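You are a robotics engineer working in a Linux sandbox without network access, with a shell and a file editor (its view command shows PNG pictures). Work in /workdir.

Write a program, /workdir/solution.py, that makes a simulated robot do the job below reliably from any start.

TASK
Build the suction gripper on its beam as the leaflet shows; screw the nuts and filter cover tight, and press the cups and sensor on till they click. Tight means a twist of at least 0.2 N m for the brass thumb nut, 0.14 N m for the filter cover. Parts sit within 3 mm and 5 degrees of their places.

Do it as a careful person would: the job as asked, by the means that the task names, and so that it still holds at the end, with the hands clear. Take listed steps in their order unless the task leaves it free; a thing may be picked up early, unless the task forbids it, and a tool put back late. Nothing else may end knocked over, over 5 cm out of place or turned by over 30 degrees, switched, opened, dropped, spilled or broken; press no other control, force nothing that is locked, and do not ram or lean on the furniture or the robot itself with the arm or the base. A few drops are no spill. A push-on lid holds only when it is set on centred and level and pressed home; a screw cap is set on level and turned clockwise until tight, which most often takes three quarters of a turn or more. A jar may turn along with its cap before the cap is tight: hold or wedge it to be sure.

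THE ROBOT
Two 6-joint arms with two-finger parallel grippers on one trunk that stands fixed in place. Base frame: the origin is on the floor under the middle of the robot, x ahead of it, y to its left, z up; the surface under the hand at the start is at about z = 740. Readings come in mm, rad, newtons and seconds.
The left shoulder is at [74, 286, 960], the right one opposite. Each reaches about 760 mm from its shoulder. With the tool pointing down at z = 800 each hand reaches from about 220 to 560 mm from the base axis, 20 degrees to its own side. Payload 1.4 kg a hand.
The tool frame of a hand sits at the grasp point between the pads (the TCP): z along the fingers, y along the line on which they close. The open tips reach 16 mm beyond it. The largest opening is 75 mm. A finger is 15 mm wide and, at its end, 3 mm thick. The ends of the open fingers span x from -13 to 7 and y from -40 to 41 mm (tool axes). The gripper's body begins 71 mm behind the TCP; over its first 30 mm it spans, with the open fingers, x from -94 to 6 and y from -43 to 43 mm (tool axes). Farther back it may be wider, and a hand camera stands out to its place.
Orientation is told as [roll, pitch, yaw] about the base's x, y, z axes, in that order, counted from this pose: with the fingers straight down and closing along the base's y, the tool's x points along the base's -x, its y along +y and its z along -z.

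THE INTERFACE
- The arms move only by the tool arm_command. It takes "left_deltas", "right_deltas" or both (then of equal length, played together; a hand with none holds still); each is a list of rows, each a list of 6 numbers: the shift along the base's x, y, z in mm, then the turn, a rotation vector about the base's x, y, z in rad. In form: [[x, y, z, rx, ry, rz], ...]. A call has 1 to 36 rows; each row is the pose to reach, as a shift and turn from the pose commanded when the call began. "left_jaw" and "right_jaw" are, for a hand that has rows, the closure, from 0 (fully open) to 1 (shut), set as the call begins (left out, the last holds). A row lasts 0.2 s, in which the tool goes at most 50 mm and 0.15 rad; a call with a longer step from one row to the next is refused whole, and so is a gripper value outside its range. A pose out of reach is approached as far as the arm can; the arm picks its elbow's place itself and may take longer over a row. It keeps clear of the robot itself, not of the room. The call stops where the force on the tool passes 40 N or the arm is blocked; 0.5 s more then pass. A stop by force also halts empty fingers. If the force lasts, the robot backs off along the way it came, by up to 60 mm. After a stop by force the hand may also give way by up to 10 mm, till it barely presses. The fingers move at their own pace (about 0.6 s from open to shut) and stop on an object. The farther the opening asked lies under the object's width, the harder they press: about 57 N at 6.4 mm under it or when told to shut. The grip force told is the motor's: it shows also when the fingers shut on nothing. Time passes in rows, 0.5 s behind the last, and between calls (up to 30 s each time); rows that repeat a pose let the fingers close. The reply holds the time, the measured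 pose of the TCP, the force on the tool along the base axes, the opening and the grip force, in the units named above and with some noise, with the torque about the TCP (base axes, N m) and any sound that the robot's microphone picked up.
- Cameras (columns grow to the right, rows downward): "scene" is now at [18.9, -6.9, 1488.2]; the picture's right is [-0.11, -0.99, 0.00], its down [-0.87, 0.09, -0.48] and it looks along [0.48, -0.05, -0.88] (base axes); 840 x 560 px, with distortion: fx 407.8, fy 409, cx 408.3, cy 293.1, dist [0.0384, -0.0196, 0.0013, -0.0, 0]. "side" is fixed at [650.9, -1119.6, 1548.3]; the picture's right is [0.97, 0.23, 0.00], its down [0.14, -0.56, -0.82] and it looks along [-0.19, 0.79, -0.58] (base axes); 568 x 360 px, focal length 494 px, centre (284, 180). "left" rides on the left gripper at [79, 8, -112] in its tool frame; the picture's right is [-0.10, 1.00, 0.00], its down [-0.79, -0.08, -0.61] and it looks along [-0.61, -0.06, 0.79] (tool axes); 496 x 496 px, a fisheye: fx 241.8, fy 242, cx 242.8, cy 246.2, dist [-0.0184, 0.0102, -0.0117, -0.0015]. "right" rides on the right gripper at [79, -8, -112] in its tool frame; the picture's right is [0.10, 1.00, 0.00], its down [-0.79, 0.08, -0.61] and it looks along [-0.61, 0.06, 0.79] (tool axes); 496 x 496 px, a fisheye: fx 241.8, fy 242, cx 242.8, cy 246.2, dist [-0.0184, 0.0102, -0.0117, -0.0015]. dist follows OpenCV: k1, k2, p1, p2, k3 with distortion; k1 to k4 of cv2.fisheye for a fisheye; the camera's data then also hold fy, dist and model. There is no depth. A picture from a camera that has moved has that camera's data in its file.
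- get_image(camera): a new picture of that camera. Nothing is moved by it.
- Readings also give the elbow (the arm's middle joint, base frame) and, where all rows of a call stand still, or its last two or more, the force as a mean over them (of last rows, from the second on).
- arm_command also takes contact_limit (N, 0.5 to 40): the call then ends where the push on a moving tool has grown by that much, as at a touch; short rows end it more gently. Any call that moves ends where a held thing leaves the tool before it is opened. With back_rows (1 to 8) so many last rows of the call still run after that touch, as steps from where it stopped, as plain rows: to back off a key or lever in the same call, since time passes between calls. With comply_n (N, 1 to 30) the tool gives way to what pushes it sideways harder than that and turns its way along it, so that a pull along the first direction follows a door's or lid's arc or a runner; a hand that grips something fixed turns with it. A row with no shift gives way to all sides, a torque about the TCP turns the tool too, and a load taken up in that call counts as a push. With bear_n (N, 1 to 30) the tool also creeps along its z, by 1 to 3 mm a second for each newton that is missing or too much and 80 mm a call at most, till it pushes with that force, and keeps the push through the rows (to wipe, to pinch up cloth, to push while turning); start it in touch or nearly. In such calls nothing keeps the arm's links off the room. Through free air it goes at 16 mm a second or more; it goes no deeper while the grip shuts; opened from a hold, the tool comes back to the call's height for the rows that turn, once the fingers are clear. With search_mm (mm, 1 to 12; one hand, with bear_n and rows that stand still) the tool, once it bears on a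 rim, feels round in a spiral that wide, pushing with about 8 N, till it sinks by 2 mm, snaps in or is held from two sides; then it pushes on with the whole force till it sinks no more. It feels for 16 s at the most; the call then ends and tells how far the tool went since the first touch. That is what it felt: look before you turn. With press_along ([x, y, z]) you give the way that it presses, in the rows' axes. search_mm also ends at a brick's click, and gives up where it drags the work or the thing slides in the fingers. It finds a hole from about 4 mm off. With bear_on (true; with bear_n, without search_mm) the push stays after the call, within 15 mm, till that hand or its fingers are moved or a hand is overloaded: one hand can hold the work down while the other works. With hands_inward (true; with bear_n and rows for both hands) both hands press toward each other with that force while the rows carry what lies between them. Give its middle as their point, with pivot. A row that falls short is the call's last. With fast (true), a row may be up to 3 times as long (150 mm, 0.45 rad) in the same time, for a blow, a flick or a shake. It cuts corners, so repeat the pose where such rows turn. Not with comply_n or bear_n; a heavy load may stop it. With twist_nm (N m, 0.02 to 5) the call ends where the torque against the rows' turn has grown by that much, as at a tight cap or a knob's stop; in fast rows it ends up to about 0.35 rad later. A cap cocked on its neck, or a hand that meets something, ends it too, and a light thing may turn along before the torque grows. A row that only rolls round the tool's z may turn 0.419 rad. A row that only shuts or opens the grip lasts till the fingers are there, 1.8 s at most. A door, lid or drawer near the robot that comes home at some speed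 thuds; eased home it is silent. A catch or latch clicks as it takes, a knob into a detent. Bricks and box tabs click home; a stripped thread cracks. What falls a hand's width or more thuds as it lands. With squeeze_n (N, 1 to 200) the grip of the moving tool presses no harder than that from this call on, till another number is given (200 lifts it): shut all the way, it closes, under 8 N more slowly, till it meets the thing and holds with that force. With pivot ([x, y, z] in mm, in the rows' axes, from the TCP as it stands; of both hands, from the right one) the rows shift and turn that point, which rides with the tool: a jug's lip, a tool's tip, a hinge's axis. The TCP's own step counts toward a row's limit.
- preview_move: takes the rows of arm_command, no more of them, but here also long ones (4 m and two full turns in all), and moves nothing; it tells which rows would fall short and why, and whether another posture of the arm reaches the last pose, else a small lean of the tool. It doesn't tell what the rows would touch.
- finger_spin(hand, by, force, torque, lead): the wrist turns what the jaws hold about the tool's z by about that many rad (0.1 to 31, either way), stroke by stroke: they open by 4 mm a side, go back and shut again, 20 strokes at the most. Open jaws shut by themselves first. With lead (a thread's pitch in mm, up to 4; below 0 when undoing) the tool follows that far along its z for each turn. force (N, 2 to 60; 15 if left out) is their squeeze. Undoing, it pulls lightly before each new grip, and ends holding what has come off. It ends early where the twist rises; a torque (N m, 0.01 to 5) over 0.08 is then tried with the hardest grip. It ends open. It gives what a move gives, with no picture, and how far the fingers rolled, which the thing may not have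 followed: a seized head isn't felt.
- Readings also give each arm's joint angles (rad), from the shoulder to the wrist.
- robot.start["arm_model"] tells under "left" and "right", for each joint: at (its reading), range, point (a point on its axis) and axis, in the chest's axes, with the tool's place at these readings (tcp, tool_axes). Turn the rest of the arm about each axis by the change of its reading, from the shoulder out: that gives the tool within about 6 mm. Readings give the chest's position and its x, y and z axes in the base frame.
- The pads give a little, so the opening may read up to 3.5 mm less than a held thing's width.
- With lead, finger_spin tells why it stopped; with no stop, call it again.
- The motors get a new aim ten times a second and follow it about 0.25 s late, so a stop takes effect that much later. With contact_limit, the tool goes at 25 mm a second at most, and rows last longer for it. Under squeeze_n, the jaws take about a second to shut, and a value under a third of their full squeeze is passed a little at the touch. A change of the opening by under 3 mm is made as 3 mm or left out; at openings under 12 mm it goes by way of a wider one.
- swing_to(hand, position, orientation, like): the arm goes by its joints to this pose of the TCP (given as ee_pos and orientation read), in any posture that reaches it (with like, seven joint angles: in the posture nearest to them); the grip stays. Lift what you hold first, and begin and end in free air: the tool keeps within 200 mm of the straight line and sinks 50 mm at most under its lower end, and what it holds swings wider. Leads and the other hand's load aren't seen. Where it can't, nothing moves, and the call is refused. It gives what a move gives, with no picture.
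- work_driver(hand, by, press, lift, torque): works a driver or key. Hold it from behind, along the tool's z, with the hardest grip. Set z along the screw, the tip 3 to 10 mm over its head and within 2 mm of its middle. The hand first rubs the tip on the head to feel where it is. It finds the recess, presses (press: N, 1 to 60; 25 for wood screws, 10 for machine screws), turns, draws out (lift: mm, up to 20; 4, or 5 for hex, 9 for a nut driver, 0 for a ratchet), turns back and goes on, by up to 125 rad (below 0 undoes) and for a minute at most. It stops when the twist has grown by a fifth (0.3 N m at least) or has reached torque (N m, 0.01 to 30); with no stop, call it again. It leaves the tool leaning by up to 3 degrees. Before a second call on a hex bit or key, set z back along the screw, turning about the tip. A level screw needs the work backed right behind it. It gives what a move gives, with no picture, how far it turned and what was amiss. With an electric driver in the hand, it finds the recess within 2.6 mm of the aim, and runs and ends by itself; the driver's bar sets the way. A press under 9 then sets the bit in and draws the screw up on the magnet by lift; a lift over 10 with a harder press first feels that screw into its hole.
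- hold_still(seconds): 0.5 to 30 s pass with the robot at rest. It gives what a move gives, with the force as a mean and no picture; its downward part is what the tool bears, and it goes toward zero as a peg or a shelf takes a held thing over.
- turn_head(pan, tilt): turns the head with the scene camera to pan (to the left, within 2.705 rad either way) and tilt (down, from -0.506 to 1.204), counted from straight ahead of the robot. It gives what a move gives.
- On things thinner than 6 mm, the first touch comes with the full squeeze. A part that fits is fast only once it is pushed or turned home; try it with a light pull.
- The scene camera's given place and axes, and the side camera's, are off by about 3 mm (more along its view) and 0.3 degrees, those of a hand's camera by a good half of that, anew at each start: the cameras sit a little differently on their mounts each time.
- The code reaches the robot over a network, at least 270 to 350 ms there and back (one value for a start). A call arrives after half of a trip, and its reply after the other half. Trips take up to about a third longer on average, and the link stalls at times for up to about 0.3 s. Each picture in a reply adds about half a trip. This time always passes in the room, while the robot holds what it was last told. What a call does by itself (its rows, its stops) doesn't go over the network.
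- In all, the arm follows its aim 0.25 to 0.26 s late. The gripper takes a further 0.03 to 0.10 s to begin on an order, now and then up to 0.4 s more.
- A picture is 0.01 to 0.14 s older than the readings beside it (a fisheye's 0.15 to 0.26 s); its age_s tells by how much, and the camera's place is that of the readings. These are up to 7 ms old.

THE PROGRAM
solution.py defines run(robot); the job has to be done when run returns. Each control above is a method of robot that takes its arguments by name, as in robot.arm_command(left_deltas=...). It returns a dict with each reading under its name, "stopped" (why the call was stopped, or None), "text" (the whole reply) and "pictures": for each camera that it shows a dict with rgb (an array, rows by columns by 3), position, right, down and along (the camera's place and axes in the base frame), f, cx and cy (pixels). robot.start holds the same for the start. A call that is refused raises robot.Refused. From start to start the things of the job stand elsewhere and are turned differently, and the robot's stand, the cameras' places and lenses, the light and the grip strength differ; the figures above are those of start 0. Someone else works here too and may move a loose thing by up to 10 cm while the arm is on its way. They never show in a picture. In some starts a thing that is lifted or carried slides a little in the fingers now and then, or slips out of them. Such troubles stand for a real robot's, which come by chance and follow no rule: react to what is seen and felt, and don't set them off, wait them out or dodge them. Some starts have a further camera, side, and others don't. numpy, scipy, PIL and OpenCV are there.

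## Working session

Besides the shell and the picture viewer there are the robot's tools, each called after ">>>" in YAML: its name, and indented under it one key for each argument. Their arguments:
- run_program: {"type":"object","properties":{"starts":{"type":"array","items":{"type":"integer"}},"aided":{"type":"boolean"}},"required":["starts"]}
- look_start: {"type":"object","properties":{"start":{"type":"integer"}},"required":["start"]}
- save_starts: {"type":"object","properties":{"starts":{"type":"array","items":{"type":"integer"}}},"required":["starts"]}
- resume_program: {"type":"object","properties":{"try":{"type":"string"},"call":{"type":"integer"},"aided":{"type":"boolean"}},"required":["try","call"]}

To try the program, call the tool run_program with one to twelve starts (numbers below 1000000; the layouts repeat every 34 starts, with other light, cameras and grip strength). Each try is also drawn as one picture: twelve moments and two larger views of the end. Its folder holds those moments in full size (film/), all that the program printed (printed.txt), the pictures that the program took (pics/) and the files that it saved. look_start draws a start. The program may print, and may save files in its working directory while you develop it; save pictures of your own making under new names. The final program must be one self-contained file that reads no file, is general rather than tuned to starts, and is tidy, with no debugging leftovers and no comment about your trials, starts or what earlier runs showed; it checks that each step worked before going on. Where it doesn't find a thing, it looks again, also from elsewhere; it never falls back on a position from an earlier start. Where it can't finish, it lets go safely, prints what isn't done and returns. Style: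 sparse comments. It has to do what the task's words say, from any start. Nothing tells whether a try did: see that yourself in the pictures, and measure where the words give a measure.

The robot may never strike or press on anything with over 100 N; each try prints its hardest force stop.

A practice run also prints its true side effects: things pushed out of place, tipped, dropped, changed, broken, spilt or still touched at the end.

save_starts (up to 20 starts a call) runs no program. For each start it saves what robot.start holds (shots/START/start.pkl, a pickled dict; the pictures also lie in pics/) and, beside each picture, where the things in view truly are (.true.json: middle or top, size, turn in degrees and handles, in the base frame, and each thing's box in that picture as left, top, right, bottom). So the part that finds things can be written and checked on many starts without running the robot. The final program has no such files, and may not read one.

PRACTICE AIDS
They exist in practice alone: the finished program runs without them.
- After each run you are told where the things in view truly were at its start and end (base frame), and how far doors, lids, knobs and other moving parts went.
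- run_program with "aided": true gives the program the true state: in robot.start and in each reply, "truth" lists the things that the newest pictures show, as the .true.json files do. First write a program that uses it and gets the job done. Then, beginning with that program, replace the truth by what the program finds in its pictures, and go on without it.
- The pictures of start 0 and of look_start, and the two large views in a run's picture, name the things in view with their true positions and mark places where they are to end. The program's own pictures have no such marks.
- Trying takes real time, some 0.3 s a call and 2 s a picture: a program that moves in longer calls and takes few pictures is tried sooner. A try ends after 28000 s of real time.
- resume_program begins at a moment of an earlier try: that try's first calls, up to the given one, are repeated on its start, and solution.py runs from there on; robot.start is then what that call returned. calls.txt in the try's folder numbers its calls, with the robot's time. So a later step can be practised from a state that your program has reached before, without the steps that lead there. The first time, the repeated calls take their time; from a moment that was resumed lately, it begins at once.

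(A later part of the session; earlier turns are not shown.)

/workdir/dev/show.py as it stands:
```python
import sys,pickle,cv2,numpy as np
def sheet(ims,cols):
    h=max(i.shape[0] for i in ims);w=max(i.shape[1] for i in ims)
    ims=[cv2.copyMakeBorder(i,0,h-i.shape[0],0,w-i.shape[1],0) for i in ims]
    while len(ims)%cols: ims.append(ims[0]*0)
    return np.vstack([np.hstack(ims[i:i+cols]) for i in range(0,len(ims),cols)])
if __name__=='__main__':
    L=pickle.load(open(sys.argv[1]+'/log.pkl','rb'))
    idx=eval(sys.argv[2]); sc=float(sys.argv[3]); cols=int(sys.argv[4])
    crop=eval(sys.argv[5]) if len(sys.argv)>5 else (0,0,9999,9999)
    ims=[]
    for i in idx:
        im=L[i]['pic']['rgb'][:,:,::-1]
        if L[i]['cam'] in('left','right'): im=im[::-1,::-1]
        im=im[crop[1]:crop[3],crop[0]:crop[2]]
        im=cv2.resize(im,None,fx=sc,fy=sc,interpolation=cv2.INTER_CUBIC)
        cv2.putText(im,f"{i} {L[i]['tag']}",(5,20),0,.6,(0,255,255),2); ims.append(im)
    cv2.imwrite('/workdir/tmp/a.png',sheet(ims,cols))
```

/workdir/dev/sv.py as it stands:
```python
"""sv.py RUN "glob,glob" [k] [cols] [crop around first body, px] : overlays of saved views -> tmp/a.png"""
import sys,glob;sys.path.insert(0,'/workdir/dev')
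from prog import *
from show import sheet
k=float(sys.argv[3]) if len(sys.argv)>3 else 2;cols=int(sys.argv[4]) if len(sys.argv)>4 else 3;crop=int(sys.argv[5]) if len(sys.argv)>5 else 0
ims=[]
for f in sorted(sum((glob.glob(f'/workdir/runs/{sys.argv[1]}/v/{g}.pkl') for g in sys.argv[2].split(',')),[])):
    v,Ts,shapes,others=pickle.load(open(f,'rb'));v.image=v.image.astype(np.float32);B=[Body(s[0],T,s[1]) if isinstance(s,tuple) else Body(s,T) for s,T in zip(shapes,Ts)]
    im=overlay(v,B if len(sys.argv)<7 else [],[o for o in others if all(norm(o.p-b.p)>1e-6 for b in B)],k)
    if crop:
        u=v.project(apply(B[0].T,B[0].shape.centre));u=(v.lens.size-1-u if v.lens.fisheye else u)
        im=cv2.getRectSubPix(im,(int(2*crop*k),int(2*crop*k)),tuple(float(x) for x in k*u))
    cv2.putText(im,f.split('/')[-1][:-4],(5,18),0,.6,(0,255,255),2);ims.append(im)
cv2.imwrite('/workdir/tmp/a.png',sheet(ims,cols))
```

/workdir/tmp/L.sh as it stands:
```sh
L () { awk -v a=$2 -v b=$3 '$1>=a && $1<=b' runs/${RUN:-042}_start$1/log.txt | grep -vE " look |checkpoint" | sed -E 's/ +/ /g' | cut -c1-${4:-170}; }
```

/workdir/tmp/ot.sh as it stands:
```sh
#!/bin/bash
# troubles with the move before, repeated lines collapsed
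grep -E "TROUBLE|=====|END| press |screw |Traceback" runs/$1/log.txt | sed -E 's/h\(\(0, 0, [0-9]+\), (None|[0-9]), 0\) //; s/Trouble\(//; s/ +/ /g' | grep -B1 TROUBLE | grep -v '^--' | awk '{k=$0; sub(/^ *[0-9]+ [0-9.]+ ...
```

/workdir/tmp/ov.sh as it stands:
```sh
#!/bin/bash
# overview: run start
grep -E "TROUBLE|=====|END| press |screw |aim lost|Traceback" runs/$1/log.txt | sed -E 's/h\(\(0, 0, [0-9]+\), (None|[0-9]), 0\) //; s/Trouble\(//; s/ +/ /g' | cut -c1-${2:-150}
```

```bash
cd /workdir; python3 dev/sv.py 045_start5 "0262*,0266*,0282*,0286*,0289*" 4 5 45 raw; cp tmp/a.png tmp/b.png; python3 dev/sv.py 045_start15 "0231*,0235*,0297*,0301*,0304*" 4 5 45 raw; python3 -c "
import cv2,numpy as np
cv2.imwrite('/workdir/tmp/a.png',np.vstack([cv2.imread('/workdir/tmp/b.png'),cv2.imread('/workdir/tmp/a.png')]))"
```

```text
(no output)
```

View /workdir/tmp/a.png

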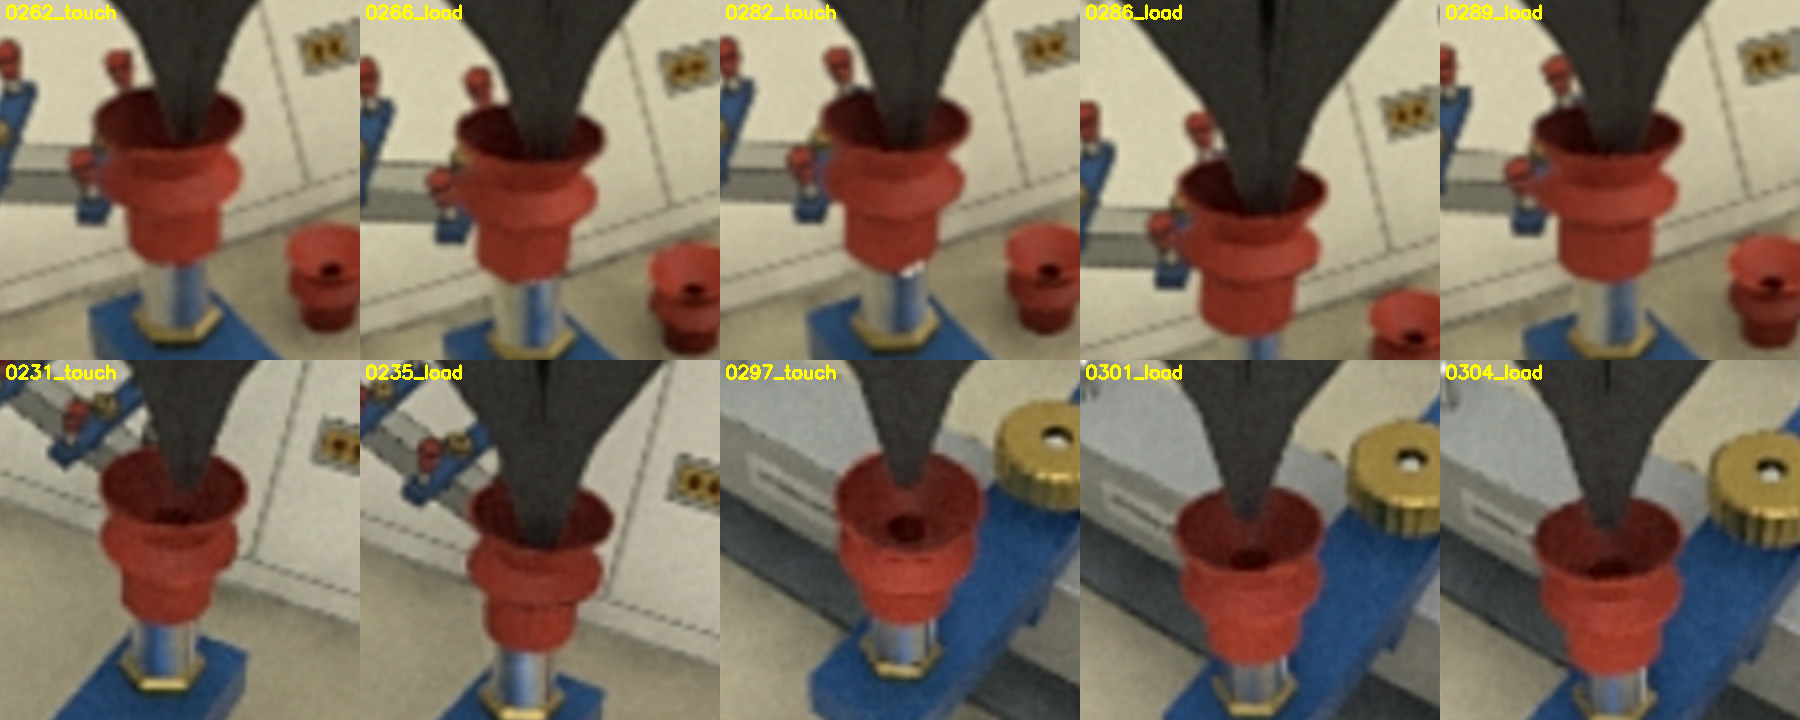

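```bash
cd /workdir; for s in 0 3 5 6 11 15 17 19 22 24 27 30; do echo "== $s"; bash tmp/ot.sh 045_start$s 130; done; for s in 21 33; do echo "== $s"; bash tmp/ov.sh 043_start$s 130 | grep -v "did not click" | awk '$1>560' | head -60; done
```

```text
== 0
== 3
 37 103.0 ===== 1.2 cross arm at [325. 34.] tilt 0 right o38 pick(-3,25) -> SEAT [499. -11.] (-0,25)
 42 114.5 TROUBLE 'the right arm fell short')
 254 623.1 ===== 0.1 cup at [ 590. -235.] tilt 0 right o39 pick(7,20) -> SEAT [442. -11.] (38,20)
 272 665.7 TROUBLE Moved('the cup is not in the fingers')
== 5
 310 662.7 ===== 0.1 cup at [349. 186.] tilt 0 left o39 pick(-22,20) -> SEAT [441. 74.] (-30,20)
 313 669.0 TROUBLE Moved('the cup is not where it was')
== 6
 245 558.5 ===== 0.2 cup at [ 461. -355.] tilt 0 right o39 pick(-7,25) -> SEAT [439. 73.] (45,25)
 279 610.7 TROUBLE Moved('the cup has turned in the fingers')
 282 615.0 ===== unload 3.2 cup at [440. 73.] tilt 11 right o37 pick(47,25) -> [420. -50.] (30,15)
 293 633.2 TROUBLE Moved('the cup is not where it was')
== 11
== 15
 66 151.0 ===== 0.1 nut at [391. 20.] tilt 0 right o42 pick(45,20) -> SEAT [492. -69.] (30,20)
 76 169.3 TROUBLE Moved('the nut is not in the fingers')
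 239 564.8 ===== 0.1 cup at [ 410. -161.] tilt 0 right o39 pick(22,20) -> SEAT [436. -69.] (30,20)
 255 598.5 TROUBLE Moved('the cup is not in the fingers')
== 17
 37 96.0 ===== 1.0 cross arm at [427. 60.] tilt 0 left o38 pick(-88,20) -> SEAT [501. 30.] (-0,20)
 184 347.0 TROUBLE 'the cross arm does not find its pin')
 195 366.6 ===== 1.6 cross arm at [292. 98.] tilt 0 right o38 pick(69,30) -> SEAT [501. 30.] (-0,30)
 200 378.4 TROUBLE Moved('a part nearby has been moved')
== 19
== 22
== 24
 250 594.5 ===== 0.1 cup at [382. 111.] tilt 0 left o39 pick(-30,20) -> SEAT [440. 77.] (-30,20)
 324 697.1 TROUBLE Moved('the cup has turned in the fingers')
== 27
 43 114.8 ===== 0.6 cross arm at [287. 41.] tilt 0 right o38 pick(103,20) -> SEAT [ 490. -159.] (-0,20)
 56 140.3 TROUBLE Moved('the cross arm is not in the fingers')
== 30
== 21
 593 1503.1 ===== 2.2 nut at [649. 199.] tilt 0 left o42 pick(-7,40) -> SEAT [547. -77.] (-38,40)
 645 1595.2 screw nut right [ 30. 82.5 -30. ]
 647 1606.5 aim lost [ 0.88 36. -69.39 23.8 2.04 -2.16] [ 1. 1. -1. 1. -1. -1.] [3.7 1. 0.4]
 735 1876.9 ===== 0.7 cup at [448. 22.] tilt 0 right o39 pick(22,30) -> SEAT [ 603. -170.] (15,30)
 759 1919.0 press cup right [15. 30.]
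 776 1949.5 ===== 1.6 cup at [ 647. -211.] tilt 0 right o39 pick(45,35) -> SEAT [603. -78.] (22,35)
 788 1973.1 TROUBLE 'the hand does not get to the cup')
 790 1976.9 ===== 1.3 cup at [ 461. -138.] tilt 0 right o39 pick(0,35) -> SEAT [603. -78.] (22,35)
 831 2043.9 press cup right [22.5 35. ]
 841 2063.4 ===== 4.2 cup at [ 729. -252.] tilt 0 right o39 pick(7,50) -> SEAT [603. 15.] (30,50)
 851 2088.5 aim lost [-124.24 8.15 81.29 29.83 215.49 -39.56] [ 1. -1. 1. -1. 1. 1.] [ 0.7 -15.5 -9. ]
 852 2091.4 TROUBLE 'the right hand met something')
 855 2095.3 ===== unload 10.6 cup at [ 633. -106.] tilt 21 right o37 pick(19,40) -> [430. 75.] (45,50)
 868 2121.6 ===== 1.2 cup at [432. 77.] tilt 0 left o39 pick(-30,35) -> SEAT [603. 107.] (-22,35)
 870 2130.1 aim lost [ 19.55 -11.3 -44.37 28.71 -2.88 13.33] [-1. -1. -1. 1. 0. -1.] [ 1.3 -0.3 0.7]
 890 2165.4 TROUBLE Moved('the cup has turned in the fingers')
 893 2170.2 ===== unload 3.4 cup at [603. 108.] tilt 11 left o37 pick(-23,35) -> [335. 20.] (-45,35)
 902 2188.7 ===== 1.2 cup at [333. 24.] tilt 0 left o39 pick(-45,35) -> SEAT [604. 109.] (-22,35)
 925 2227.6 press cup left [-22.5 35. ]
 936 2249.4 ===== 5.4 cup at [503. 142.] tilt 0 left h((0, 0, 13), None, 5.5) o39 pick(-60,45) -> SEAT [603. 15.] (-30,45)
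 983 2332.0 TROUBLE Moved('the cup has turned in the fingers')
 986 2336.9 ===== unload 4.0 cup at [604. 16.] tilt 10 left h((0, 0, 13), None, 5.5) o37 pick(-31,45) -> [335. 20.] (-45,45)
 995 2354.8 ===== 2.2 cup at [385. -22.] tilt 0 left o39 pick(-45,40) -> SEAT [604. 16.] (-30,40)
1032 2412.6 press cup left [-30. 40.]
1046 2441.4 ===== 0.1 cup at [334. 19.] tilt 0 left o39 pick(-45,20) -> SEAT [491. 107.] (-22,20)
1078 2491.2 press cup left [-22.5 30. ]
1099 2540.9 press cup right [45. 35.]
1123 2594.7 aim lost [ 9.78 -31.34 77.99 -25.68 31.33 -1.9 ] [-1. 1. -1. 1. -1. -1.] [-1.9 -1. -0.9]
1127 2601.4 press cup left [-82.5 30. ]
1151 2663.0 press cup left [37.5 30. ]
1170 2710.3 TROUBLE 'the cup does not sit on its seat')
1172 2714.6 ===== 4.7 cup at [491. 107.] tilt 1 left o39 pick(-45,5) -> [375. -20.] (-45,5)
1196 2760.3 ===== 0.1 cup at [ 485. -265.] tilt 0 right o39 pick(7,20) -> SEAT [ 491. -170.] (15,20)
1218 2798.7 press cup right [15. 30.]
1241 2850.4 press cup right [75. 30.]
1265 2908.8 TROUBLE 'the cup does not sit on its seat')
1267 2913.3 ===== 0.1 cup at [374. -19.] tilt 0 left o39 pick(-45,20) -> SEAT [491. 15.] (-30,20)
1350 3036.8 press cup right [37.5 30. ]
1372 3090.4 press cup left [-30. 30.]
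1385 3120.0 ===== 0.8 cup at [ 407. -239.] tilt 0 right o39 pick(-52,20) -> SEAT [491. -77.] (30,20)
1418 3175.2 press cup right [30. 30.]
1441 3225.7 press cup left [-37.5 35. ]
1463 3279.6 press cup right [-30. 30.]
1484 3329.8 TROUBLE 'the cup does not sit on its seat')
1569 3537.3 ===== 17.7 cup at [ 443. -149.] tilt 180 left o39 pick(-15,55) -> [347.5 70. ] (-15,-20)
1591 3596.6 ===== 9.2 cup at [349. 67.] tilt 84 left o39 pick(-16,55) -> [347.5 70. ] (-45,-15)
1608 3642.4 ===== 1.8 cup at [348. 67.] tilt 0 right o39 pick(52,10) -> SEAT [ 491. -170.] (-30,10)
1636 3692.1 press cup right [-45. 30.]
1659 3742.6 press cup left [-45. 45.]
1674 3779.7 ===== 7.7 cup at [ 648. -213.] tilt 0 right o39 pick(30,50) -> SEAT [491. -77.] (83,50)
1980 4361.7 TROUBLE 'the cup does not find its pin')
1980 4361.7 END by time
== 33
 565 1358.6 ===== 0.1 nut at [254. 69.] tilt 0 right o42 pick(60,20) -> SEAT [ 442. -161.] (22,20)
 591 1408.1 screw nut right [ 20. 82.5 -37.5]
 665 1654.4 ===== 0.6 nut at [382. 158.] tilt 0 left o42 pick(-68,25) -> SEAT [442. -68.] (-45,25)
 703 1723.4 screw nut right [ 20. 90. -30.]
 786 1985.8 ===== 0.1 cup at [ 525. -108.] tilt 0 right o39 pick(30,15) -> SEAT [ 498. -161.] (15,15)
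 819 2037.7 press cup right [15. 30.]
 831 2061.6 ===== 0.1 cup at [ 350. -181.] tilt 0 right o39 pick(22,20) -> SEAT [498. -68.] (30,20)
 863 2113.1 press cup right [30. 30.]
 878 2140.1 ===== 0.1 cup at [281. -34.] tilt 0 left o39 pick(-60,20) -> SEAT [498. 117.] (-22,20)
 908 2193.6 press cup left [-22.5 30. ]
 919 2214.8 ===== 21.5 cup at [540. 45.] tilt 180 left o39 pick(-60,20) -> [325. 147.5] (-30,20)
 945 2269.7 ===== 0.3 cup at [ 468. -405.] tilt 0 right o39 pick(-15,25) -> SEAT [498. 24.] (38,25)
1013 2383.0 TROUBLE 'the cup does not sit on its seat')
1015 2388.1 ===== 16.6 cup at [324. 147.] tilt 180 left o39 pick(-98,-30) -> [252.5 15. ] (-75,50)
1039 2457.0 ===== 7.5 cup at [250. 15.] tilt 84 left o39 pick(-79,-20) -> [335. -22.5] (-45,55)
1062 2510.1 ===== 0.1 cup at [331. -24.] tilt 0 left o39 pick(-52,20) -> SEAT [498. 24.] (-30,20)
1095 2561.0 press cup left [-30. 30.]
1106 2581.7 ===== 0.1 cup at [ 583. -340.] tilt 0 right o39 pick(-7,20) -> SEAT [386. 24.] (45,20)
1128 2621.9 press cup right [45. 30.]
1150 2671.7 press cup left [-37.5 30. ]
1172 2727.0 press cup left [-97.5 30. ]
1183 2754.5 ===== 0.3 cup at [ 247. -130.] tilt 0 right o39 pick(60,20) -> SEAT [ 385. -161.] (22,20)
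1213 2807.2 press cup right [22.5 30. ]
1234 2855.8 press cup right [82.5 30. ]
1249 2885.3 ===== 0.8 cup at [ 243. -351.] tilt 0 right o39 pick(-68,10) -> SEAT [386. -68.] (38,10)
1279 2939.0 press cup right [37.5 30. ]
1301 2989.9 press cup left [-45. 30.]
1324 3046.2 press cup left [-105. 30.]
1347 3102.5 press cup right [-22.5 30. ]
1369 3159.9 TROUBLE 'the cup does not sit on its seat')
1371 3164.3 ===== 4.1 cup at [386. -68.] tilt 1 right o39 pick(90,15) -> [335. -22.5] (45,15)
1397 3214.8 ===== 0.1 cup at [335. -23.] tilt 0 left o39 pick(-52,20) -> SEAT [386. 117.] (-30,20)
1478 3330.7 TROUBLE Moved('the cup has turned in the fingers')
1481 3334.4 ===== unload 3.1 cup at [384. 117.] tilt 11 left o37 pick(-31,20) -> [325. 147.5] (-30,20)
1493 3354.9 ===== 0.1 cup at [329. 146.] tilt 0 left o39 pick(-30,20) -> SEAT [386. 116.] (-30,20)
1518 3390.6 press cup left [-30. 30.]
1535 3422.2 TROUBLE Moved('the cup is not where it was')
1543 3441.5 TROUBLE Moved('the cup is not where it was')
1586 3538.5 TROUBLE Moved('the cup is not where it was')
1629 3635.6 TROUBLE Moved('the cup is not where it was')
1672 3733.4 TROUBLE Moved('the cup is not where it was')
1715 3831.6 TROUBLE Moved('the cup is not where it was')
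1758 3929.6 TROUBLE Moved('the cup is not where it was')
1801 4026.2 TROUBLE Moved('the cup is not where it was')
1844 4124.7 TROUBLE Moved('the cup is not where it was')
1887 4221.6 TROUBLE Moved('the cup is not where it was')
1930 4320.2 TROUBLE Moved('the cup is not where it was')
1973 4418.7 TROUBLE Moved('the cup is not where it was')
1973 4418.7 END by time
```

```bash
cd /workdir; cat > tmp/tp.py <<'E'
import re,sys,glob,collections
def nums(s): return [float(x) for x in re.findall(r'-?\d+\.?\d*',s)]
rows=[]
for f in sorted(sum([glob.glob(f'/workdir/runs/{r}/log.txt') for r in sys.argv[2:]],[])):
    cur=None
    for l in open(f):
        b=l[11:].strip()
        if b.startswith('=====') or b.startswith('TROUBLE') or b.startswith('press ') or b.startswith('screw') or b.startswith('checkpoint'):
            if cur: cur['end']=b[:60] if b.startswith('TROUBLE') else '';cur['dt']=float(l[4:12])-cur['t'];rows.append(cur);cur=None
            if 'SEAT' in b and b.split()[2]==sys.argv[1].split()[0]: cur=dict(f=f.split('/')[-2],n=int(l[:4]),t=float(l[4:12]),hl=nums(b)[-2:],arm='L' if ' left ' in b else 'R',taps=[],seat=nums(b)[-4:-2])
        elif cur is not None and b.startswith('hover'): cur['taps'].append(nums(b)[:4])
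print(len(rows),collections.Counter(len(r['taps']) for r in rows if not r['end']).most_common(),'mean s',sum(r['dt'] for r in rows)/len(rows))
for r in rows:
    if r['end'] or len(r['taps'])>3: print(r['f'],r['n'],r['arm'],r['seat'],r['hl'],len(r['taps']),r['taps'][-1][:2] if r['taps'] else '',r['end'])
E
python3 tmp/tp.py cup 043_* 045_* 2>&1 | tail -5; python3 tmp/tp.py cup "043_*" "045_*"; python3 tmp/tp.py nut "043_*" "045_*";  python3 tmp/tp.py cross "043_*" "045_*"
```

```text
045_start15 239 R [436.0, -69.0] [30.0, 20.0] 0  TROUBLE Moved('the cup is not in the fingers')
045_start24 250 L [440.0, 77.0] [-30.0, 20.0] 3 [-0.62, 0.0] TROUBLE Moved('the cup has turned in the fingers')
045_start3 254 R [442.0, -11.0] [38.0, 20.0] 0  TROUBLE Moved('the cup is not in the fingers')
045_start5 310 L [441.0, 74.0] [-30.0, 20.0] 0  TROUBLE Moved('the cup is not where it was')
045_start6 245 R [439.0, 73.0] [45.0, 25.0] 2 [0.0, 0.0] TROUBLE Moved('the cup has turned in the fingers')
125 [(1, 86), (2, 7), (3, 4), (5, 1), (4, 1)] mean s 57.11999999999999
043_start14 854 L [605.0, 117.0] [-15.0, 30.0] 0  TROUBLE Trouble('the left arm fell short')
043_start21 776 R [603.0, -78.0] [22.0, 35.0] 0  TROUBLE Trouble('the hand does not get to the cup')
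043_start21 841 R [603.0, 15.0] [30.0, 50.0] 0  TROUBLE Trouble('the right hand met something')
043_start21 868 L [603.0, 107.0] [-22.0, 35.0] 0  TROUBLE Moved('the cup has turned in the fingers')
043_start21 936 L [603.0, 15.0] [-30.0, 45.0] 1 [0.0, 0.0] TROUBLE Moved('the cup has turned in the fingers')
043_start21 1267 L [491.0, 15.0] [-30.0, 20.0] 5 [1.12, 0.0] 
043_start21 1674 R [491.0, -77.0] [83.0, 50.0] 14 [1.38, -0.38] TROUBLE Trouble('the cup does not find its pin')
043_start22 954 L [547.0, 77.0] [-22.0, 25.0] 1 [0.0, 0.0] TROUBLE Trouble('the cup does not sit on its seat')
043_start22 1337 R [547.0, 77.0] [38.0, 40.0] 0  TROUBLE Moved('the cup has turned in the fingers')
043_start22 1551 R [435.0, -108.0] [30.0, 0.0] 0  TROUBLE Trouble('the right arm fell short')
043_start22 1629 R [435.0, -16.0] [90.0, 10.0] 0  TROUBLE Trouble('the right arm fell short')
043_start29 771 L [554.0, 113.0] [-22.0, 25.0] 2 [-0.5, -0.12] TROUBLE Moved('the cup has turned in the fingers')
043_start29 949 L [553.0, 20.0] [-30.0, 30.0] 0  TROUBLE Moved('the cup is not in the fingers')
043_start29 975 R [553.0, 20.0] [30.0, 35.0] 1 [0.0, 0.0] TROUBLE Moved('the cup is not in the fingers')
043_start3 1343 L [443.0, 82.0] [-30.0, 20.0] 2 [0.12, 0.12] TROUBLE Moved('the cup has turned in the fingers')
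043_start3 1395 L [443.0, 82.0] [-30.0, 20.0] 1 [0.0, 0.0] TROUBLE Moved('the cup has turned in the fingers')
043_start3 1435 L [443.0, 81.0] [-30.0, 20.0] 2 [-0.5, -0.12] TROUBLE Moved('the cup has turned in the fingers')
043_start33 945 R [498.0, 24.0] [38.0, 25.0] 2 [0.0, 0.0] TROUBLE Trouble('the cup does not sit on its seat')
043_start33 1397 L [386.0, 117.0] [-30.0, 20.0] 6 [1.5, 0.0] TROUBLE Moved('the cup has turned in the fingers')
043_start9 676 R [603.0, -157.0] [15.0, 30.0] 4 [0.62, 0.25] 
043_start9 755 L [603.0, 121.0] [-15.0, 30.0] 0  TROUBLE Moved('the cup has turned in the fingers')
043_start9 784 L [604.0, 121.0] [-15.0, 30.0] 1 [0.0, 0.0] TROUBLE Moved('the cup has turned in the fingers')
043_start9 1162 L [491.0, 28.0] [-30.0, 20.0] 1 [0.0, 0.0] TROUBLE Moved('the cup has turned in the fingers')
045_start15 239 R [436.0, -69.0] [30.0, 20.0] 0  TROUBLE Moved('the cup is not in the fingers')
045_start24 250 L [440.0, 77.0] [-30.0, 20.0] 3 [-0.62, 0.0] TROUBLE Moved('the cup has turned in the fingers')
045_start3 254 R [442.0, -11.0] [38.0, 20.0] 0  TROUBLE Moved('the cup is not in the fingers')
045_start5 310 L [441.0, 74.0] [-30.0, 20.0] 0  TROUBLE Moved('the cup is not where it was')
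045_start6 245 R [439.0, 73.0] [45.0, 25.0] 2 [0.0, 0.0] TROUBLE Moved('the cup has turned in the fingers')
58 [(1, 29), (3, 14), (2, 4), (9, 2), (10, 1), (8, 1)] mean s 70.37241379310345
043_start14 539 L [548.0, -68.0] [-38.0, 40.0] 10 [3.25, -1.0] 
043_start22 406 L [491.0, 169.0] [-15.0, 30.0] 10 [3.25, -1.12] TROUBLE Trouble('the nut does not find its pin')
043_start29 349 L [498.0, 113.0] [-22.0, 20.0] 8 [1.62, 1.38] 
043_start3 371 L [499.0, 81.0] [-30.0, 20.0] 0  TROUBLE Moved('the nut is not where it was')
043_start36 427 L [592.0, 113.0] [-22.0, 30.0] 0  TROUBLE Moved('the nut is not in the fingers')
043_start36 475 L [592.0, 113.0] [-22.0, 30.0] 6 [5.0, 0.0] TROUBLE Trouble('the nut does not sit on its seat')
043_start44 588 R [445.0, -166.0] [22.0, 50.0] 0  TROUBLE Trouble('the right arm fell short')
043_start5 387 L [498.0, 74.0] [-30.0, 20.0] 0  TROUBLE Moved('the nut is not where it was')
043_start5 505 L [497.0, -18.0] [-38.0, 25.0] 9 [-2.62, 0.0] 
045_start15 66 R [492.0, -69.0] [30.0, 20.0] 0  TROUBLE Moved('the nut is not in the fingers')
045_start27 90 L [490.0, -159.0] [-45.0, 45.0] 9 [-2.0, 0.0] 
69 [(1, 52), (3, 7)] mean s 57.54202898550725
043_start21 59 R [547.0, -77.0] [-0.0, 25.0] 0  TROUBLE Moved('a part nearby has been moved')
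043_start21 73 R [547.0, -77.0] [-0.0, 25.0] 0  TROUBLE Moved('a part nearby has been moved')
043_start29 74 R [497.0, -164.0] [-0.0, 20.0] 0  TROUBLE Moved('a part nearby has been moved')
043_start44 37 R [445.0, -74.0] [-0.0, 20.0] 0  TROUBLE Moved('a part nearby has been moved')
043_start57 87 L [596.0, 122.0] [-0.0, 30.0] 0  TROUBLE Moved('a part nearby has been moved')
043_start57 119 R [595.0, -63.0] [-0.0, 35.0] 0  TROUBLE Moved('the cross arm is not in the fingers')
045_start17 37 L [501.0, 30.0] [-0.0, 20.0] 10 [3.25, -1.12] TROUBLE Trouble('the cross arm does not find its pin')
045_start17 195 R [501.0, 30.0] [-0.0, 30.0] 0  TROUBLE Moved('a part nearby has been moved')
045_start27 43 R [490.0, -159.0] [-0.0, 20.0] 0  TROUBLE Moved('the cross arm is not in the fingers')
045_start3 37 R [499.0, -11.0] [-0.0, 25.0] 0  TROUBLE Trouble('the right arm fell short')
```

```bash
cd /workdir; export RUN=045; . tmp/L.sh; L 17 37 100 200 | head -60; export RUN=043; L 22 406 470 200 | grep -E "hover|twirl|closed|=====|at grasp"
```

```text
 37 96.0 blob ['nut', 'sensor'] 0 [ 337.37 -400.94] 0.89 0.72 ('sensor', array([ 337.4, -401. , 749. ]), 90)
 37 96.0 ===== 1.0 cross arm at [427. 60.] tilt 0 left h((0, 0, 22), 0, 0) o38 pick(-88,20) -> SEAT [501. 30.] (-0,20)
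 40 108.0 refit cross arm 0.82 188 [-0.12 -1.29 -0.08 0. 0. 0.03] [426.56 59.63 763.35]
 42 110.9 refit cross arm 0.73 195 [-0.03 0.05 -0.06 -0. 0. -0.24] [426.44 58.33 763.27]
 43 113.5 at grasp [-0.14 -0.15 1.02 -0.08 0.04 -0.07]
 44 115.5 closed 21.1 55.9 [([420.0, 53.0, 764.0], 1, -177.0, [740.0, 787.0])]
 48 124.2 held cross arm 0.79 149 [ 0.09 0.03 -0.7 -0.02 -0.13 0.16] 21.1 range 0.0 -0.0
 54 132.7 held cross arm 0.8 152 [ 0.04 -0.01 -0.13 -0.05 0.08 -0.05] 21.1 range 0.0 -0.0
 59 140.5 hover [1.25 0. ] [-0.92 1.45 25.8 ] [ 0.01 -0.09] [([493.0, 26.0, 824.0], 1, -90.0, [800.0, 849.0])]
 60 145.1 read [-1.08 0.53 23.8 ]
 61 145.1 held cross arm 0.8 152 [ 0.01 0.01 -0.06 0. 0.03 -0.03] 21.1 range 0.0 -0.0
 61 145.1 twirl cross arm [ 0.01 1.55 24.07] 0.45 [ 4.12 -3.28 2.8 ] 21.1 [([493.0, 26.0, 823.0], 1, -90.0, [798.0, 847.0])]
 69 156.8 held cross arm 0.79 152 [ 0. 0.01 0.05 0.04 0.02 -0.05] 21.1 range 0.0 -0.0
 74 164.4 hover [2.5 0. ] [ 3.06 0.14 26.51] [ 0.2 -0.02] [([496.0, 23.0, 825.0], 1, -90.0, [801.0, 850.0])]
 75 169.1 read [-0.03 1.3 14.44]
 76 169.1 held cross arm 0.79 152 [-0.01 0.01 0.16 0.04 -0.09 -0.04] 21.1 range 0.0 -0.0
 76 169.1 twirl cross arm [-1.45 1.51 13.1 ] 1.04 [ 5.93 -4.67 -1.5 ] 21.1 [([492.0, 24.0, 811.0], 0, -90.0, [787.0, 835.0])]
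 77 171.4 push [-3.63 0.35 9.65] [ 3.58 -2.62 2.28]
 78 173.5 push [-2.81 0.2 7.85] [-0.86 -1.64 12.33]
 79 175.3 push [-3.16 0.39 6.65] [-0.66 -0.83 14.98]
 80 177.1 push [-3.46 0.33 5.68] [-0.63 -0.73 19.34]
 81 177.1 search 0.11 825 0.84 822 [-0.94 -0.37 -4.24 0.06 0.52 -0.21]
 81 177.1 held cross arm 0.81 149 [-0. 0.02 0.08 0.03 0.03 -0.02] 21.1 range 0.0 -0.0
 81 177.1 twirl cross arm [-0.42 0.66 12.28] 0.05 [-0.63 -0.73 19.34] 21.1 [([493.0, 24.0, 810.0], 1, -90.0, [786.0, 835.0])]
 89 189.3 held cross arm 0.77 150 [ 0.04 0.04 1.53 0.02 0.66 -0.17] 21.1 range 0.0 -0.0
 94 197.2 hover [-0.5 0. ] [-1.76 0.69 25.4 ] [ 0.92 -0.29] [([493.0, 23.0, 822.0], 0, -90.0, [798.0, 846.0])]
 95 201.9 read [-2.47 2.11 17.67]
 96 201.9 held cross arm 0.66 149 [ 0.07 0.07 0.03 -0. -0.31 0.01] 21.1 range 0.0 -0.0
 96 201.9 twirl cross arm [-3.63 3.16 15.26] 0.79 [ 5.82 -3.07 -0.2 ] 21.1 [([492.0, 24.0, 811.0], 1, -90.0, [786.0, 835.0])]
 100 207.9 held cross arm 0.68 150 [ 0.08 0.03 -0.08 0. -0.05 -0.01] 21.1 range 0.0 -0.0
 406 995.4 ===== 0.6 nut at [639. 427.] tilt 0 left h((0, 0, 13), None, 0) o42 pick(15,30) -> SEAT [491. 169.] (-15,30)
 418 1019.7 at grasp [ 0.55 -0.09 1.53 0.23 -0.03 -0.06]
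 419 1021.8 closed 23.5 26.5 [([646.0, 429.0, 747.0], 0, 15.0, [740.0, 754.0])]
 431 1041.3 hover [1.25 0. ] [ 1.24 0.57 13.77] [0.06 0.1 ] [([496.0, 167.0, 815.0], 1, -15.0, [808.0, 822.0])]
 433 1046.0 twirl nut [-4.45 0.99 8.51] 4.12 [ 3.85 -0.83 0.2 ] 23.5 [([493.0, 166.0, 809.0], 0, -15.0, [802.0, 816.0])]
 446 1067.0 hover [2.5 0. ] [-5.19 -0.18 7.97] [ 2.88 -0.12] [([493.0, 166.0, 809.0], 0, -15.0, [802.0, 816.0])]
 448 1071.7 twirl nut [-4.9 -0.01 8.35] 1.76 [ 3.45 -1.66 1.2 ] 23.5 [([493.0, 166.0, 809.0], 0, -15.0, [802.0, 816.0])]
 461 1092.0 hover [-0.5 0. ] [-5.7 0.14 7.91] [ 1.74 -0.3 ] [([493.0, 166.0, 809.0], 0, -15.0, [802.0, 816.0])]
 463 1096.7 twirl nut [-5.03 0.03 8.45] 1.41 [ 4.15 -1.58 1. ] 23.5 [([493.0, 166.0, 809.0], 0, -15.0, [802.0, 816.0])]
```

```bash
cd /workdir; export RUN=043; . tmp/L.sh; L 29 771 810 200; echo; L 3 1395 1432 200; echo;  L 9 755 780 200
```

```text
 771 1860.3 measure nut 0.57 110 [-0.49 0.49 0.05 1. 1.88 -0.05]
 771 1860.3 ===== 0.8 cup at [426. 55.] tilt 0 left h((0, 0, 13), None, 0) o39 pick(-75,25) -> SEAT [554. 113.] (-22,25)
 775 1872.7 refit cup 0.87 86 [-0.32 0.45 -0.04 -0. 0. -0. ] [425.7 55.3 751.52]
 777 1875.4 refit cup 0.82 100 [-0.06 -0.27 0.07 -0. 0. -0. ] [425.37 55.75 751.49]
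 778 1877.9 at grasp [ 0.84 -0.36 0.07 -0.08 -0.2 -0.2 ]
 783 1887.0 closed 20.4 0.6 [([422.0, 58.0, 751.0], 0, -77.0, [740.0, 763.0])]
 786 1893.2 held cup 0.82 91 [ 0.04 -0.17 0.11 -0.09 -0.47 -0. ] 20.7 range -2.09 -0.55
 786 1893.2 pin 0.73 36 [ 0.61 -0.24 0.68]
 788 1895.8 held cup 0.86 92 [-0.15 0.04 0.08 0.19 -0.07 -0. ] 20.7 range -2.17 -0.56
 788 1895.8 pin 0.59 23 [-0.12 0.97 -0.11]
 793 1902.4 held cup 0.83 88 [ 0.31 -0.15 -0.2 0.01 -0. 0. ] 20.4 range -1.72 -0.55
 793 1902.4 pin 0.8 31 [ 0.41 -0.27 0.57]
 798 1908.5 held cup 0.82 88 [ 0.44 -0.24 -0.34 -0.03 -0.05 0. ] 20.4 range -1.41 -0.56
 798 1908.5 pin 0.71 16 [-0.02 -0.03 -0.07]
 801 1911.9 held cup 0.82 92 [ 0.52 -0.28 -0.38 0.04 -0.04 0. ] 20.7 range -1.44 -0.55
 801 1911.9 pin 0.79 32 [ 0.43 -0.09 0.56]
 801 1911.9 hover [0. 0.] [0.18 0.06] [ 1.53 0.11 12.82] [-0.5 0.86] [([554.0, 114.0, 836.0], 1, -24.0, [825.0, 848.0])]
 803 1914.1 held cup 0.09 86 [ 0.01 -0.01 0.06 0.02 0.03 -0. ] 20.4 range -2.05 -0.55
 803 1914.1 slid? 0.83 81 [ 1.99 -0.88 2.74 1.38 3.05 -0.08]
 803 1914.1 pin 0.57 18 [-0.31 -0.15 -0.33]
 803 1914.1 TAP [0. 0.] [0.18 0.06] [ 0.78 0.19 11.07] 11.64 [3.48 0.8 ] [([553.0, 114.0, 833.0], 4, -22.0, [821.0, 845.0])]
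 805 1916.3 held cup 0.85 85 [ 2.03 -1.01 -1.36 0.22 0.28 -0.02] 20.7 range 0.41 -0.53
 805 1916.3 pin 0.46 16 [-0.38 -0.1 -0.42]
 805 1916.3 TAP [0. 0.] [0.18 0.06] [ 0.74 0.18 10.66] 11.2 [3.86 0.71] [([554.0, 114.0, 833.0], 5, -22.0, [821.0, 845.0])]
 810 1922.2 held cup 0.8 85 [ 1.89 -0.85 -0.58 0.29 0.58 -0.02] 20.7 range -0.16 -0.54
 810 1922.2 pin 0.84 18 [-0.14 0.05 -0.19]
 810 1922.2 hover [-0.5 -0.12] [-1.09 -0.24] [-0.2 -0.22 11.1 ] [4.66 0.81] [([553.0, 114.0, 833.0], 6, -21.0, [820.0, 845.0])]

1395 3249.9 search 0.62 250 0.84 249 [-1.66 -4.15 -0.21 -0.09 -0.28 0.15]
1395 3249.9 refit cup 0.84 67 [ 1.27 0.27 0.03 -0. 0. -0. ] [338.25 138.55 751.53]
1395 3249.9 ===== 0.1 cup at [340. 139.] tilt 0 left h((0, 0, 13), None, 0) o39 pick(-30,20) -> SEAT [443. 82.] (-30,20)
1397 3253.4 refit cup 0.77 80 [ 0.92 0.51 0.19 -0. 0. 0. ] [339.52 138.82 751.55]
1399 3256.2 refit cup 0.65 94 [ 0.15 -1.16 0.46 -0. 0. -0. ] [340.44 139.33 751.75]
1401 3260.3 at grasp [-0.28 0.59 -0.1 0.21 -0.05 -0.05]
1402 3261.8 ! stopped=stopped in row 4 (left hand): the held thing left the tool; the commanded pose is now the measured one stopped in row 4 (left hand)=the held thing left the tool; the commanded po
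1403 3263.8 closed 20.4 1.9 [([334.0, 129.0, 752.0], 1, -45.0, [740.0, 763.0])]
1406 3268.8 held cup 0.85 80 [ 0.49 -0.84 0.34 -0.03 -0.01 -0. ] 20.4 range -0.82 -0.62
1406 3268.8 pin 0.53 35 [ 0.09 -0.23 0.1 ]
1408 3271.4 held cup 0.87 86 [ 0.27 -0.16 -0.2 0.06 -0.12 -0. ] 20.4 range -0.95 -0.61
1408 3271.4 pin 0.76 22 [ 0.56 -0.02 0.56]
1412 3277.0 held cup 0.86 86 [ 0.22 -0.22 -0.2 0.06 0.05 -0. ] 20.4 range -0.91 -0.62
1412 3277.0 pin 0.46 24 [0.15 0.18 0.1 ]
1417 3283.4 held cup 0.86 85 [ 0.28 -0.22 -0.29 0.02 0.04 -0. ] 20.4 range -0.83 -0.62
1417 3283.4 pin 0.74 26 [ 0.14 -0.19 0.18]
1417 3283.4 hover [0. 0.] [ 0.44 -0.05] [ 1.78 -0.07 11.96] [0.39 0.27] [([437.0, 73.0, 837.0], 1, -46.0, [825.0, 848.0])]
1419 3285.6 held cup 0.14 77 [-0.08 0.04 0.26 0.06 0.11 -0. ] 20.4 range -1.3 -0.63
1419 3285.6 slid? 0.77 74 [ -1.42 1.11 5.13 -7.41 -13.25 0.11]
1419 3285.6 pin 0.0 0 [0. 0. 0.]
1419 3285.6 TAP [0. 0.] [ 0.44 -0.05] [0.95 0.06 7.05] 7.88 [-13.38 -0.01] [([434.0, 74.0, 832.0], 14, -45.0, [818.0, 846.0])]
1419 3285.6 touched [-0.32 0.01]
1423 3292.6 TROUBLE Moved('the cup has turned in the fingers')
1426 3296.4 held cup 0.46 62 [ 0.27 -0.19 0.41 -0.33 -0.42 -0.04] 20.4 range -1.23 -0.62
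1426 3296.4 slid? 0.65 55 [-1.01 0.63 1.59 -2.4 -3.79 -0.07]
1426 3296.4 ===== unload 3.3 cup at [440. 83.] tilt 18 left h((0, 0, 13), None, 0) o37 pick(-30,20) -> [340. 137.5] (-30,5)
1428 3300.6 held cup 0.68 71 [-0.6 0.42 1.01 0.11 0.28 -0.02] 20.4 range -1.55 -0.79
1428 3300.6 slid? 0.69 71 [-0.55 0.38 0.93 0.32 0.68 -0.01]
1431 3306.7 put 744.81 [-1.6 0.9 3.6]

 755 1895.9 measure cup 0.9 95 [ 0.15 0.02 0.66 -0.14 0.28 0. ]
 755 1895.9 pressed True 0.66 [([598.0, -162.0, 825.0], 0, 15.0, [814.0, 837.0])]
 755 1895.9 ===== 0.9 cup at [ 436. -128.] tilt 0 left h((0, 0, 13), None, 0) o39 pick(-45,30) -> SEAT [603. 121.] (-15,30)
 759 1909.8 refit cup 0.74 94 [-0.14 -0.86 0.15 -0. -0. -0. ] [ 436.5 -128.21 759.53]
 761 1912.9 refit cup 0.78 102 [ 1.25 1.36 -0.19 -0. 0. 0. ] [ 436.35 -129.07 759.68]
 762 1915.7 at grasp [-0.32 0.25 0.29 -0. -0.16 -0.18]
 765 1921.4 closed 20.2 0.8 [([438.0, -133.0, 760.0], 11, 171.0, [746.0, 774.0])]
 768 1927.8 search 0.61 1257 0.61 1257 [0. 0. 0. 0. 0. 0.]
 768 1927.8 held cup 0.52 84 [ 0.37 -0.5 -0.91 0.11 0.55 0. ] 20.2 range -1.86 -0.45
 768 1927.8 slid? 0.73 82 [ 3.29 -1.5 -0.81 3.35 12.22 0.02]
 768 1927.8 pin 0.89 33 [0.52 0.67 0.68]
 770 1933.1 search 0.55 1124 0.55 1124 [0. 0. 0. 0. 0. 0.]
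 770 1933.1 held cup 0.67 84 [ 2.69 -0.99 -0.76 0.26 0.05 -0.01] 20.2 range -0.34 -0.24
 770 1933.1 slid? 0.84 39 [ 1.62 -0.63 -0.17 0.92 2.92 -0.01]
 770 1933.1 pin 0.17 29 [-0.02 0.13 -0.07]
 770 1933.1 TROUBLE Moved('the cup has turned in the fingers')
 773 1938.1 held cup 0.61 81 [ 2.07 -0.79 -0.66 0.13 0.01 -0. ] 20.2 range -0.99 -0.25
 773 1938.1 slid? 0.81 39 [ 1.43 -0.59 0.05 1.07 3.95 0.01]
 773 1938.1 ===== unload 3.7 cup at [601. 118.] tilt 1 left h((0, 0, 13), None, 0) o37 pick(-16,40) -> [430. 300.] (0,40)
 775 1943.8 held cup 0.57 80 [ 2.01 -0.19 -0.59 0.08 -0.07 -0.01] 20.2 range -1.19 -0.29
 775 1943.8 slid? 0.68 75 [ 3.81 -0.18 -0.74 0.07 1.32 -0.01]
 780 1953.1 put 742.76 [-1.4 0.8 3.7]
```

```bash
cd /workdir; cat > tmp/tq.py <<'E'
import re,sys,glob,collections,pickle,numpy as np
def nums(s): return [float(x) for x in re.findall(r'-?\d+\.?\d*',s)]
allr=[]
for f in sorted(sum([glob.glob(f'/workdir/runs/{r}/log.txt') for r in sys.argv[1:]],[])):
    L=open(f).read().split('\n');pins=[]
    for l in L:
        if 'pressed' in l and '[([' in l and 'True' in l: pins.append(nums(l.split('[([')[1])[:2])
    pins=np.array(pins);cur=None;out=collections.defaultdict(list)
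    for l in L:
        b=l[11:].strip()
        if b.startswith('====='):
            cur=dict(n=int(l[:4]),hl=nums(b)[-2:],arm='L' if ' left ' in b else 'R',seat=nums(b)[-4:-2],k=0) if 'SEAT' in b and b.split()[2]=='cup' else None
        elif cur and b.startswith('held cup'): cur['range']=nums(b)[-2:]
        elif cur and b.startswith('hover') and cur['k']==0:
            cur['k']=1;v=nums(b);cur['e']=None
            if len(v)>10 and len(pins):
                t=np.array(v[9:12]);p=pins[np.linalg.norm(pins-t[:2],axis=1).argmin()]
                if np.linalg.norm(p-t[:2])<9:
                    h=np.radians(cur['hl'][0]);d=t[:2]-p;cur['e']=(v[4]-(d@[np.cos(h),np.sin(h)]),v[5]-(d@[-np.sin(h),np.cos(h)]),v[6]-(t[2]-825))
            cur['r0']=cur['range'];out[cur['arm']].append(cur)
        elif cur and b.startswith('TAP'): cur['k']+=1;cur['last']=nums(b)[4:8]
    for a,R in out.items():
        print(f.split('/')[-2],a,' | '.join((f"{r['e'][0]:4.1f},{r['e'][2]:4.1f}" if r['e'] else '    -    ')+f" r{r['r0'][0]:4.1f} s{r['last'][0]:4.1f}"+('*' if r['k']>2 else ' ') for r in R))
        allr+=[(a,r) for r in R if r['e']]
for a in 'LR':
    E=np.array([r['e'] for b,r in allr if b==a]);print(a,len(E),E.mean(0).round(2),E.std(0).round(2))
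E
python3 tmp/tq.py "043_*" "045_*"
```

```text
043_start14 R -0.5, 0.6 r-1.1 s-1.3* |  0.8,-0.4 r-0.5 s-0.8  | -0.2, 0.5 r-1.3 s-1.6  |     -     r-1.6 s-1.1  |  0.6, 1.0 r-2.0 s-1.4  |  0.5, 1.5 r-1.6 s-1.1* | -0.5, 1.0 r-1.7 s-0.1* |     -     r-2.5 s-1.6*
043_start14 L  1.6, 0.6 r-0.6 s-0.8  |     -     r-1.6 s-0.7*
043_start21 R -1.7, 1.4 r-2.0 s-2.8  | -0.7, 0.3 r-1.3 s-1.6  | -1.0, 1.7 r-1.1 s-1.5  |     -     r-0.7 s-0.8  |  0.8,-0.6 r-1.2 s-1.3* |     -     r-3.3 s 4.0*
043_start21 L     -     r-1.1 s-2.1  | -3.4, 0.7 r-2.9 s-3.6  | -0.4, 0.7 r-0.9 s-1.5  |     -     r-2.1 s-1.9  |  0.9, 0.4 r-1.3 s 1.5*
043_start22 L  0.5,-0.2 r 0.5 s-1.1  |     -     r-0.2 s-1.3  |  0.7, 1.0 r-2.1 s-0.7* |     -     r-1.0 s-1.5  | -0.5, 2.6 r-1.3 s-1.5 
043_start22 R  1.1,-0.1 r-0.5 s-0.5* | -1.1, 1.6 r-0.7 s-1.8  |     -     r-1.8 s-1.6  | -1.3, 1.1 r-0.5 s-1.0  |     -     r-0.6 s-0.4*
043_start29 L -4.8, 1.8 r-1.4 s-0.4* | -1.1, 0.2 r-1.3 s-1.8  |  0.1, 0.7 r-0.4 s-0.7  | -0.1, 1.5 r-1.1 s-1.2  |  0.5, 1.2 r-0.6 s-1.5  | -1.0, 1.6 r-2.2 s-1.4 Traceback (most recent call last):
  File "/workdir/tmp/tq.py", line 23, in <module>
    print(f.split('/')[-2],a,' | '.join((f"{r['e'][0]:4.1f},{r['e'][2]:4.1f}" if r['e'] else '    -    ')+f" r{r['r0'][0]:4.1f} s{r['last'][0]:4.1f}"+('*' if r['k']>2 else ' ') for r in R))
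                             ~~~~~~~~~~^^^^^^^^^^^^^^^^^^^^^^^^^^^^^^^^^^^^^^^^^^^^^^^^^^^^^^^^^^^^^^^^^^^^^^^^^^^^^^^^^^^^^^^^^^^^^^^^^^^^^^^^^^^^^^^^^^^^^^^^^^^^^^^^^^^^^^^^^^^^^^^^^^^^^
  File "/workdir/tmp/tq.py", line 23, in <genexpr>
    print(f.split('/')[-2],a,' | '.join((f"{r['e'][0]:4.1f},{r['e'][2]:4.1f}" if r['e'] else '    -    ')+f" r{r['r0'][0]:4.1f} s{r['last'][0]:4.1f}"+('*' if r['k']>2 else ' ') for r in R))
                                                                                                                                  ~^^^^^^^^
KeyError: 'last'
```

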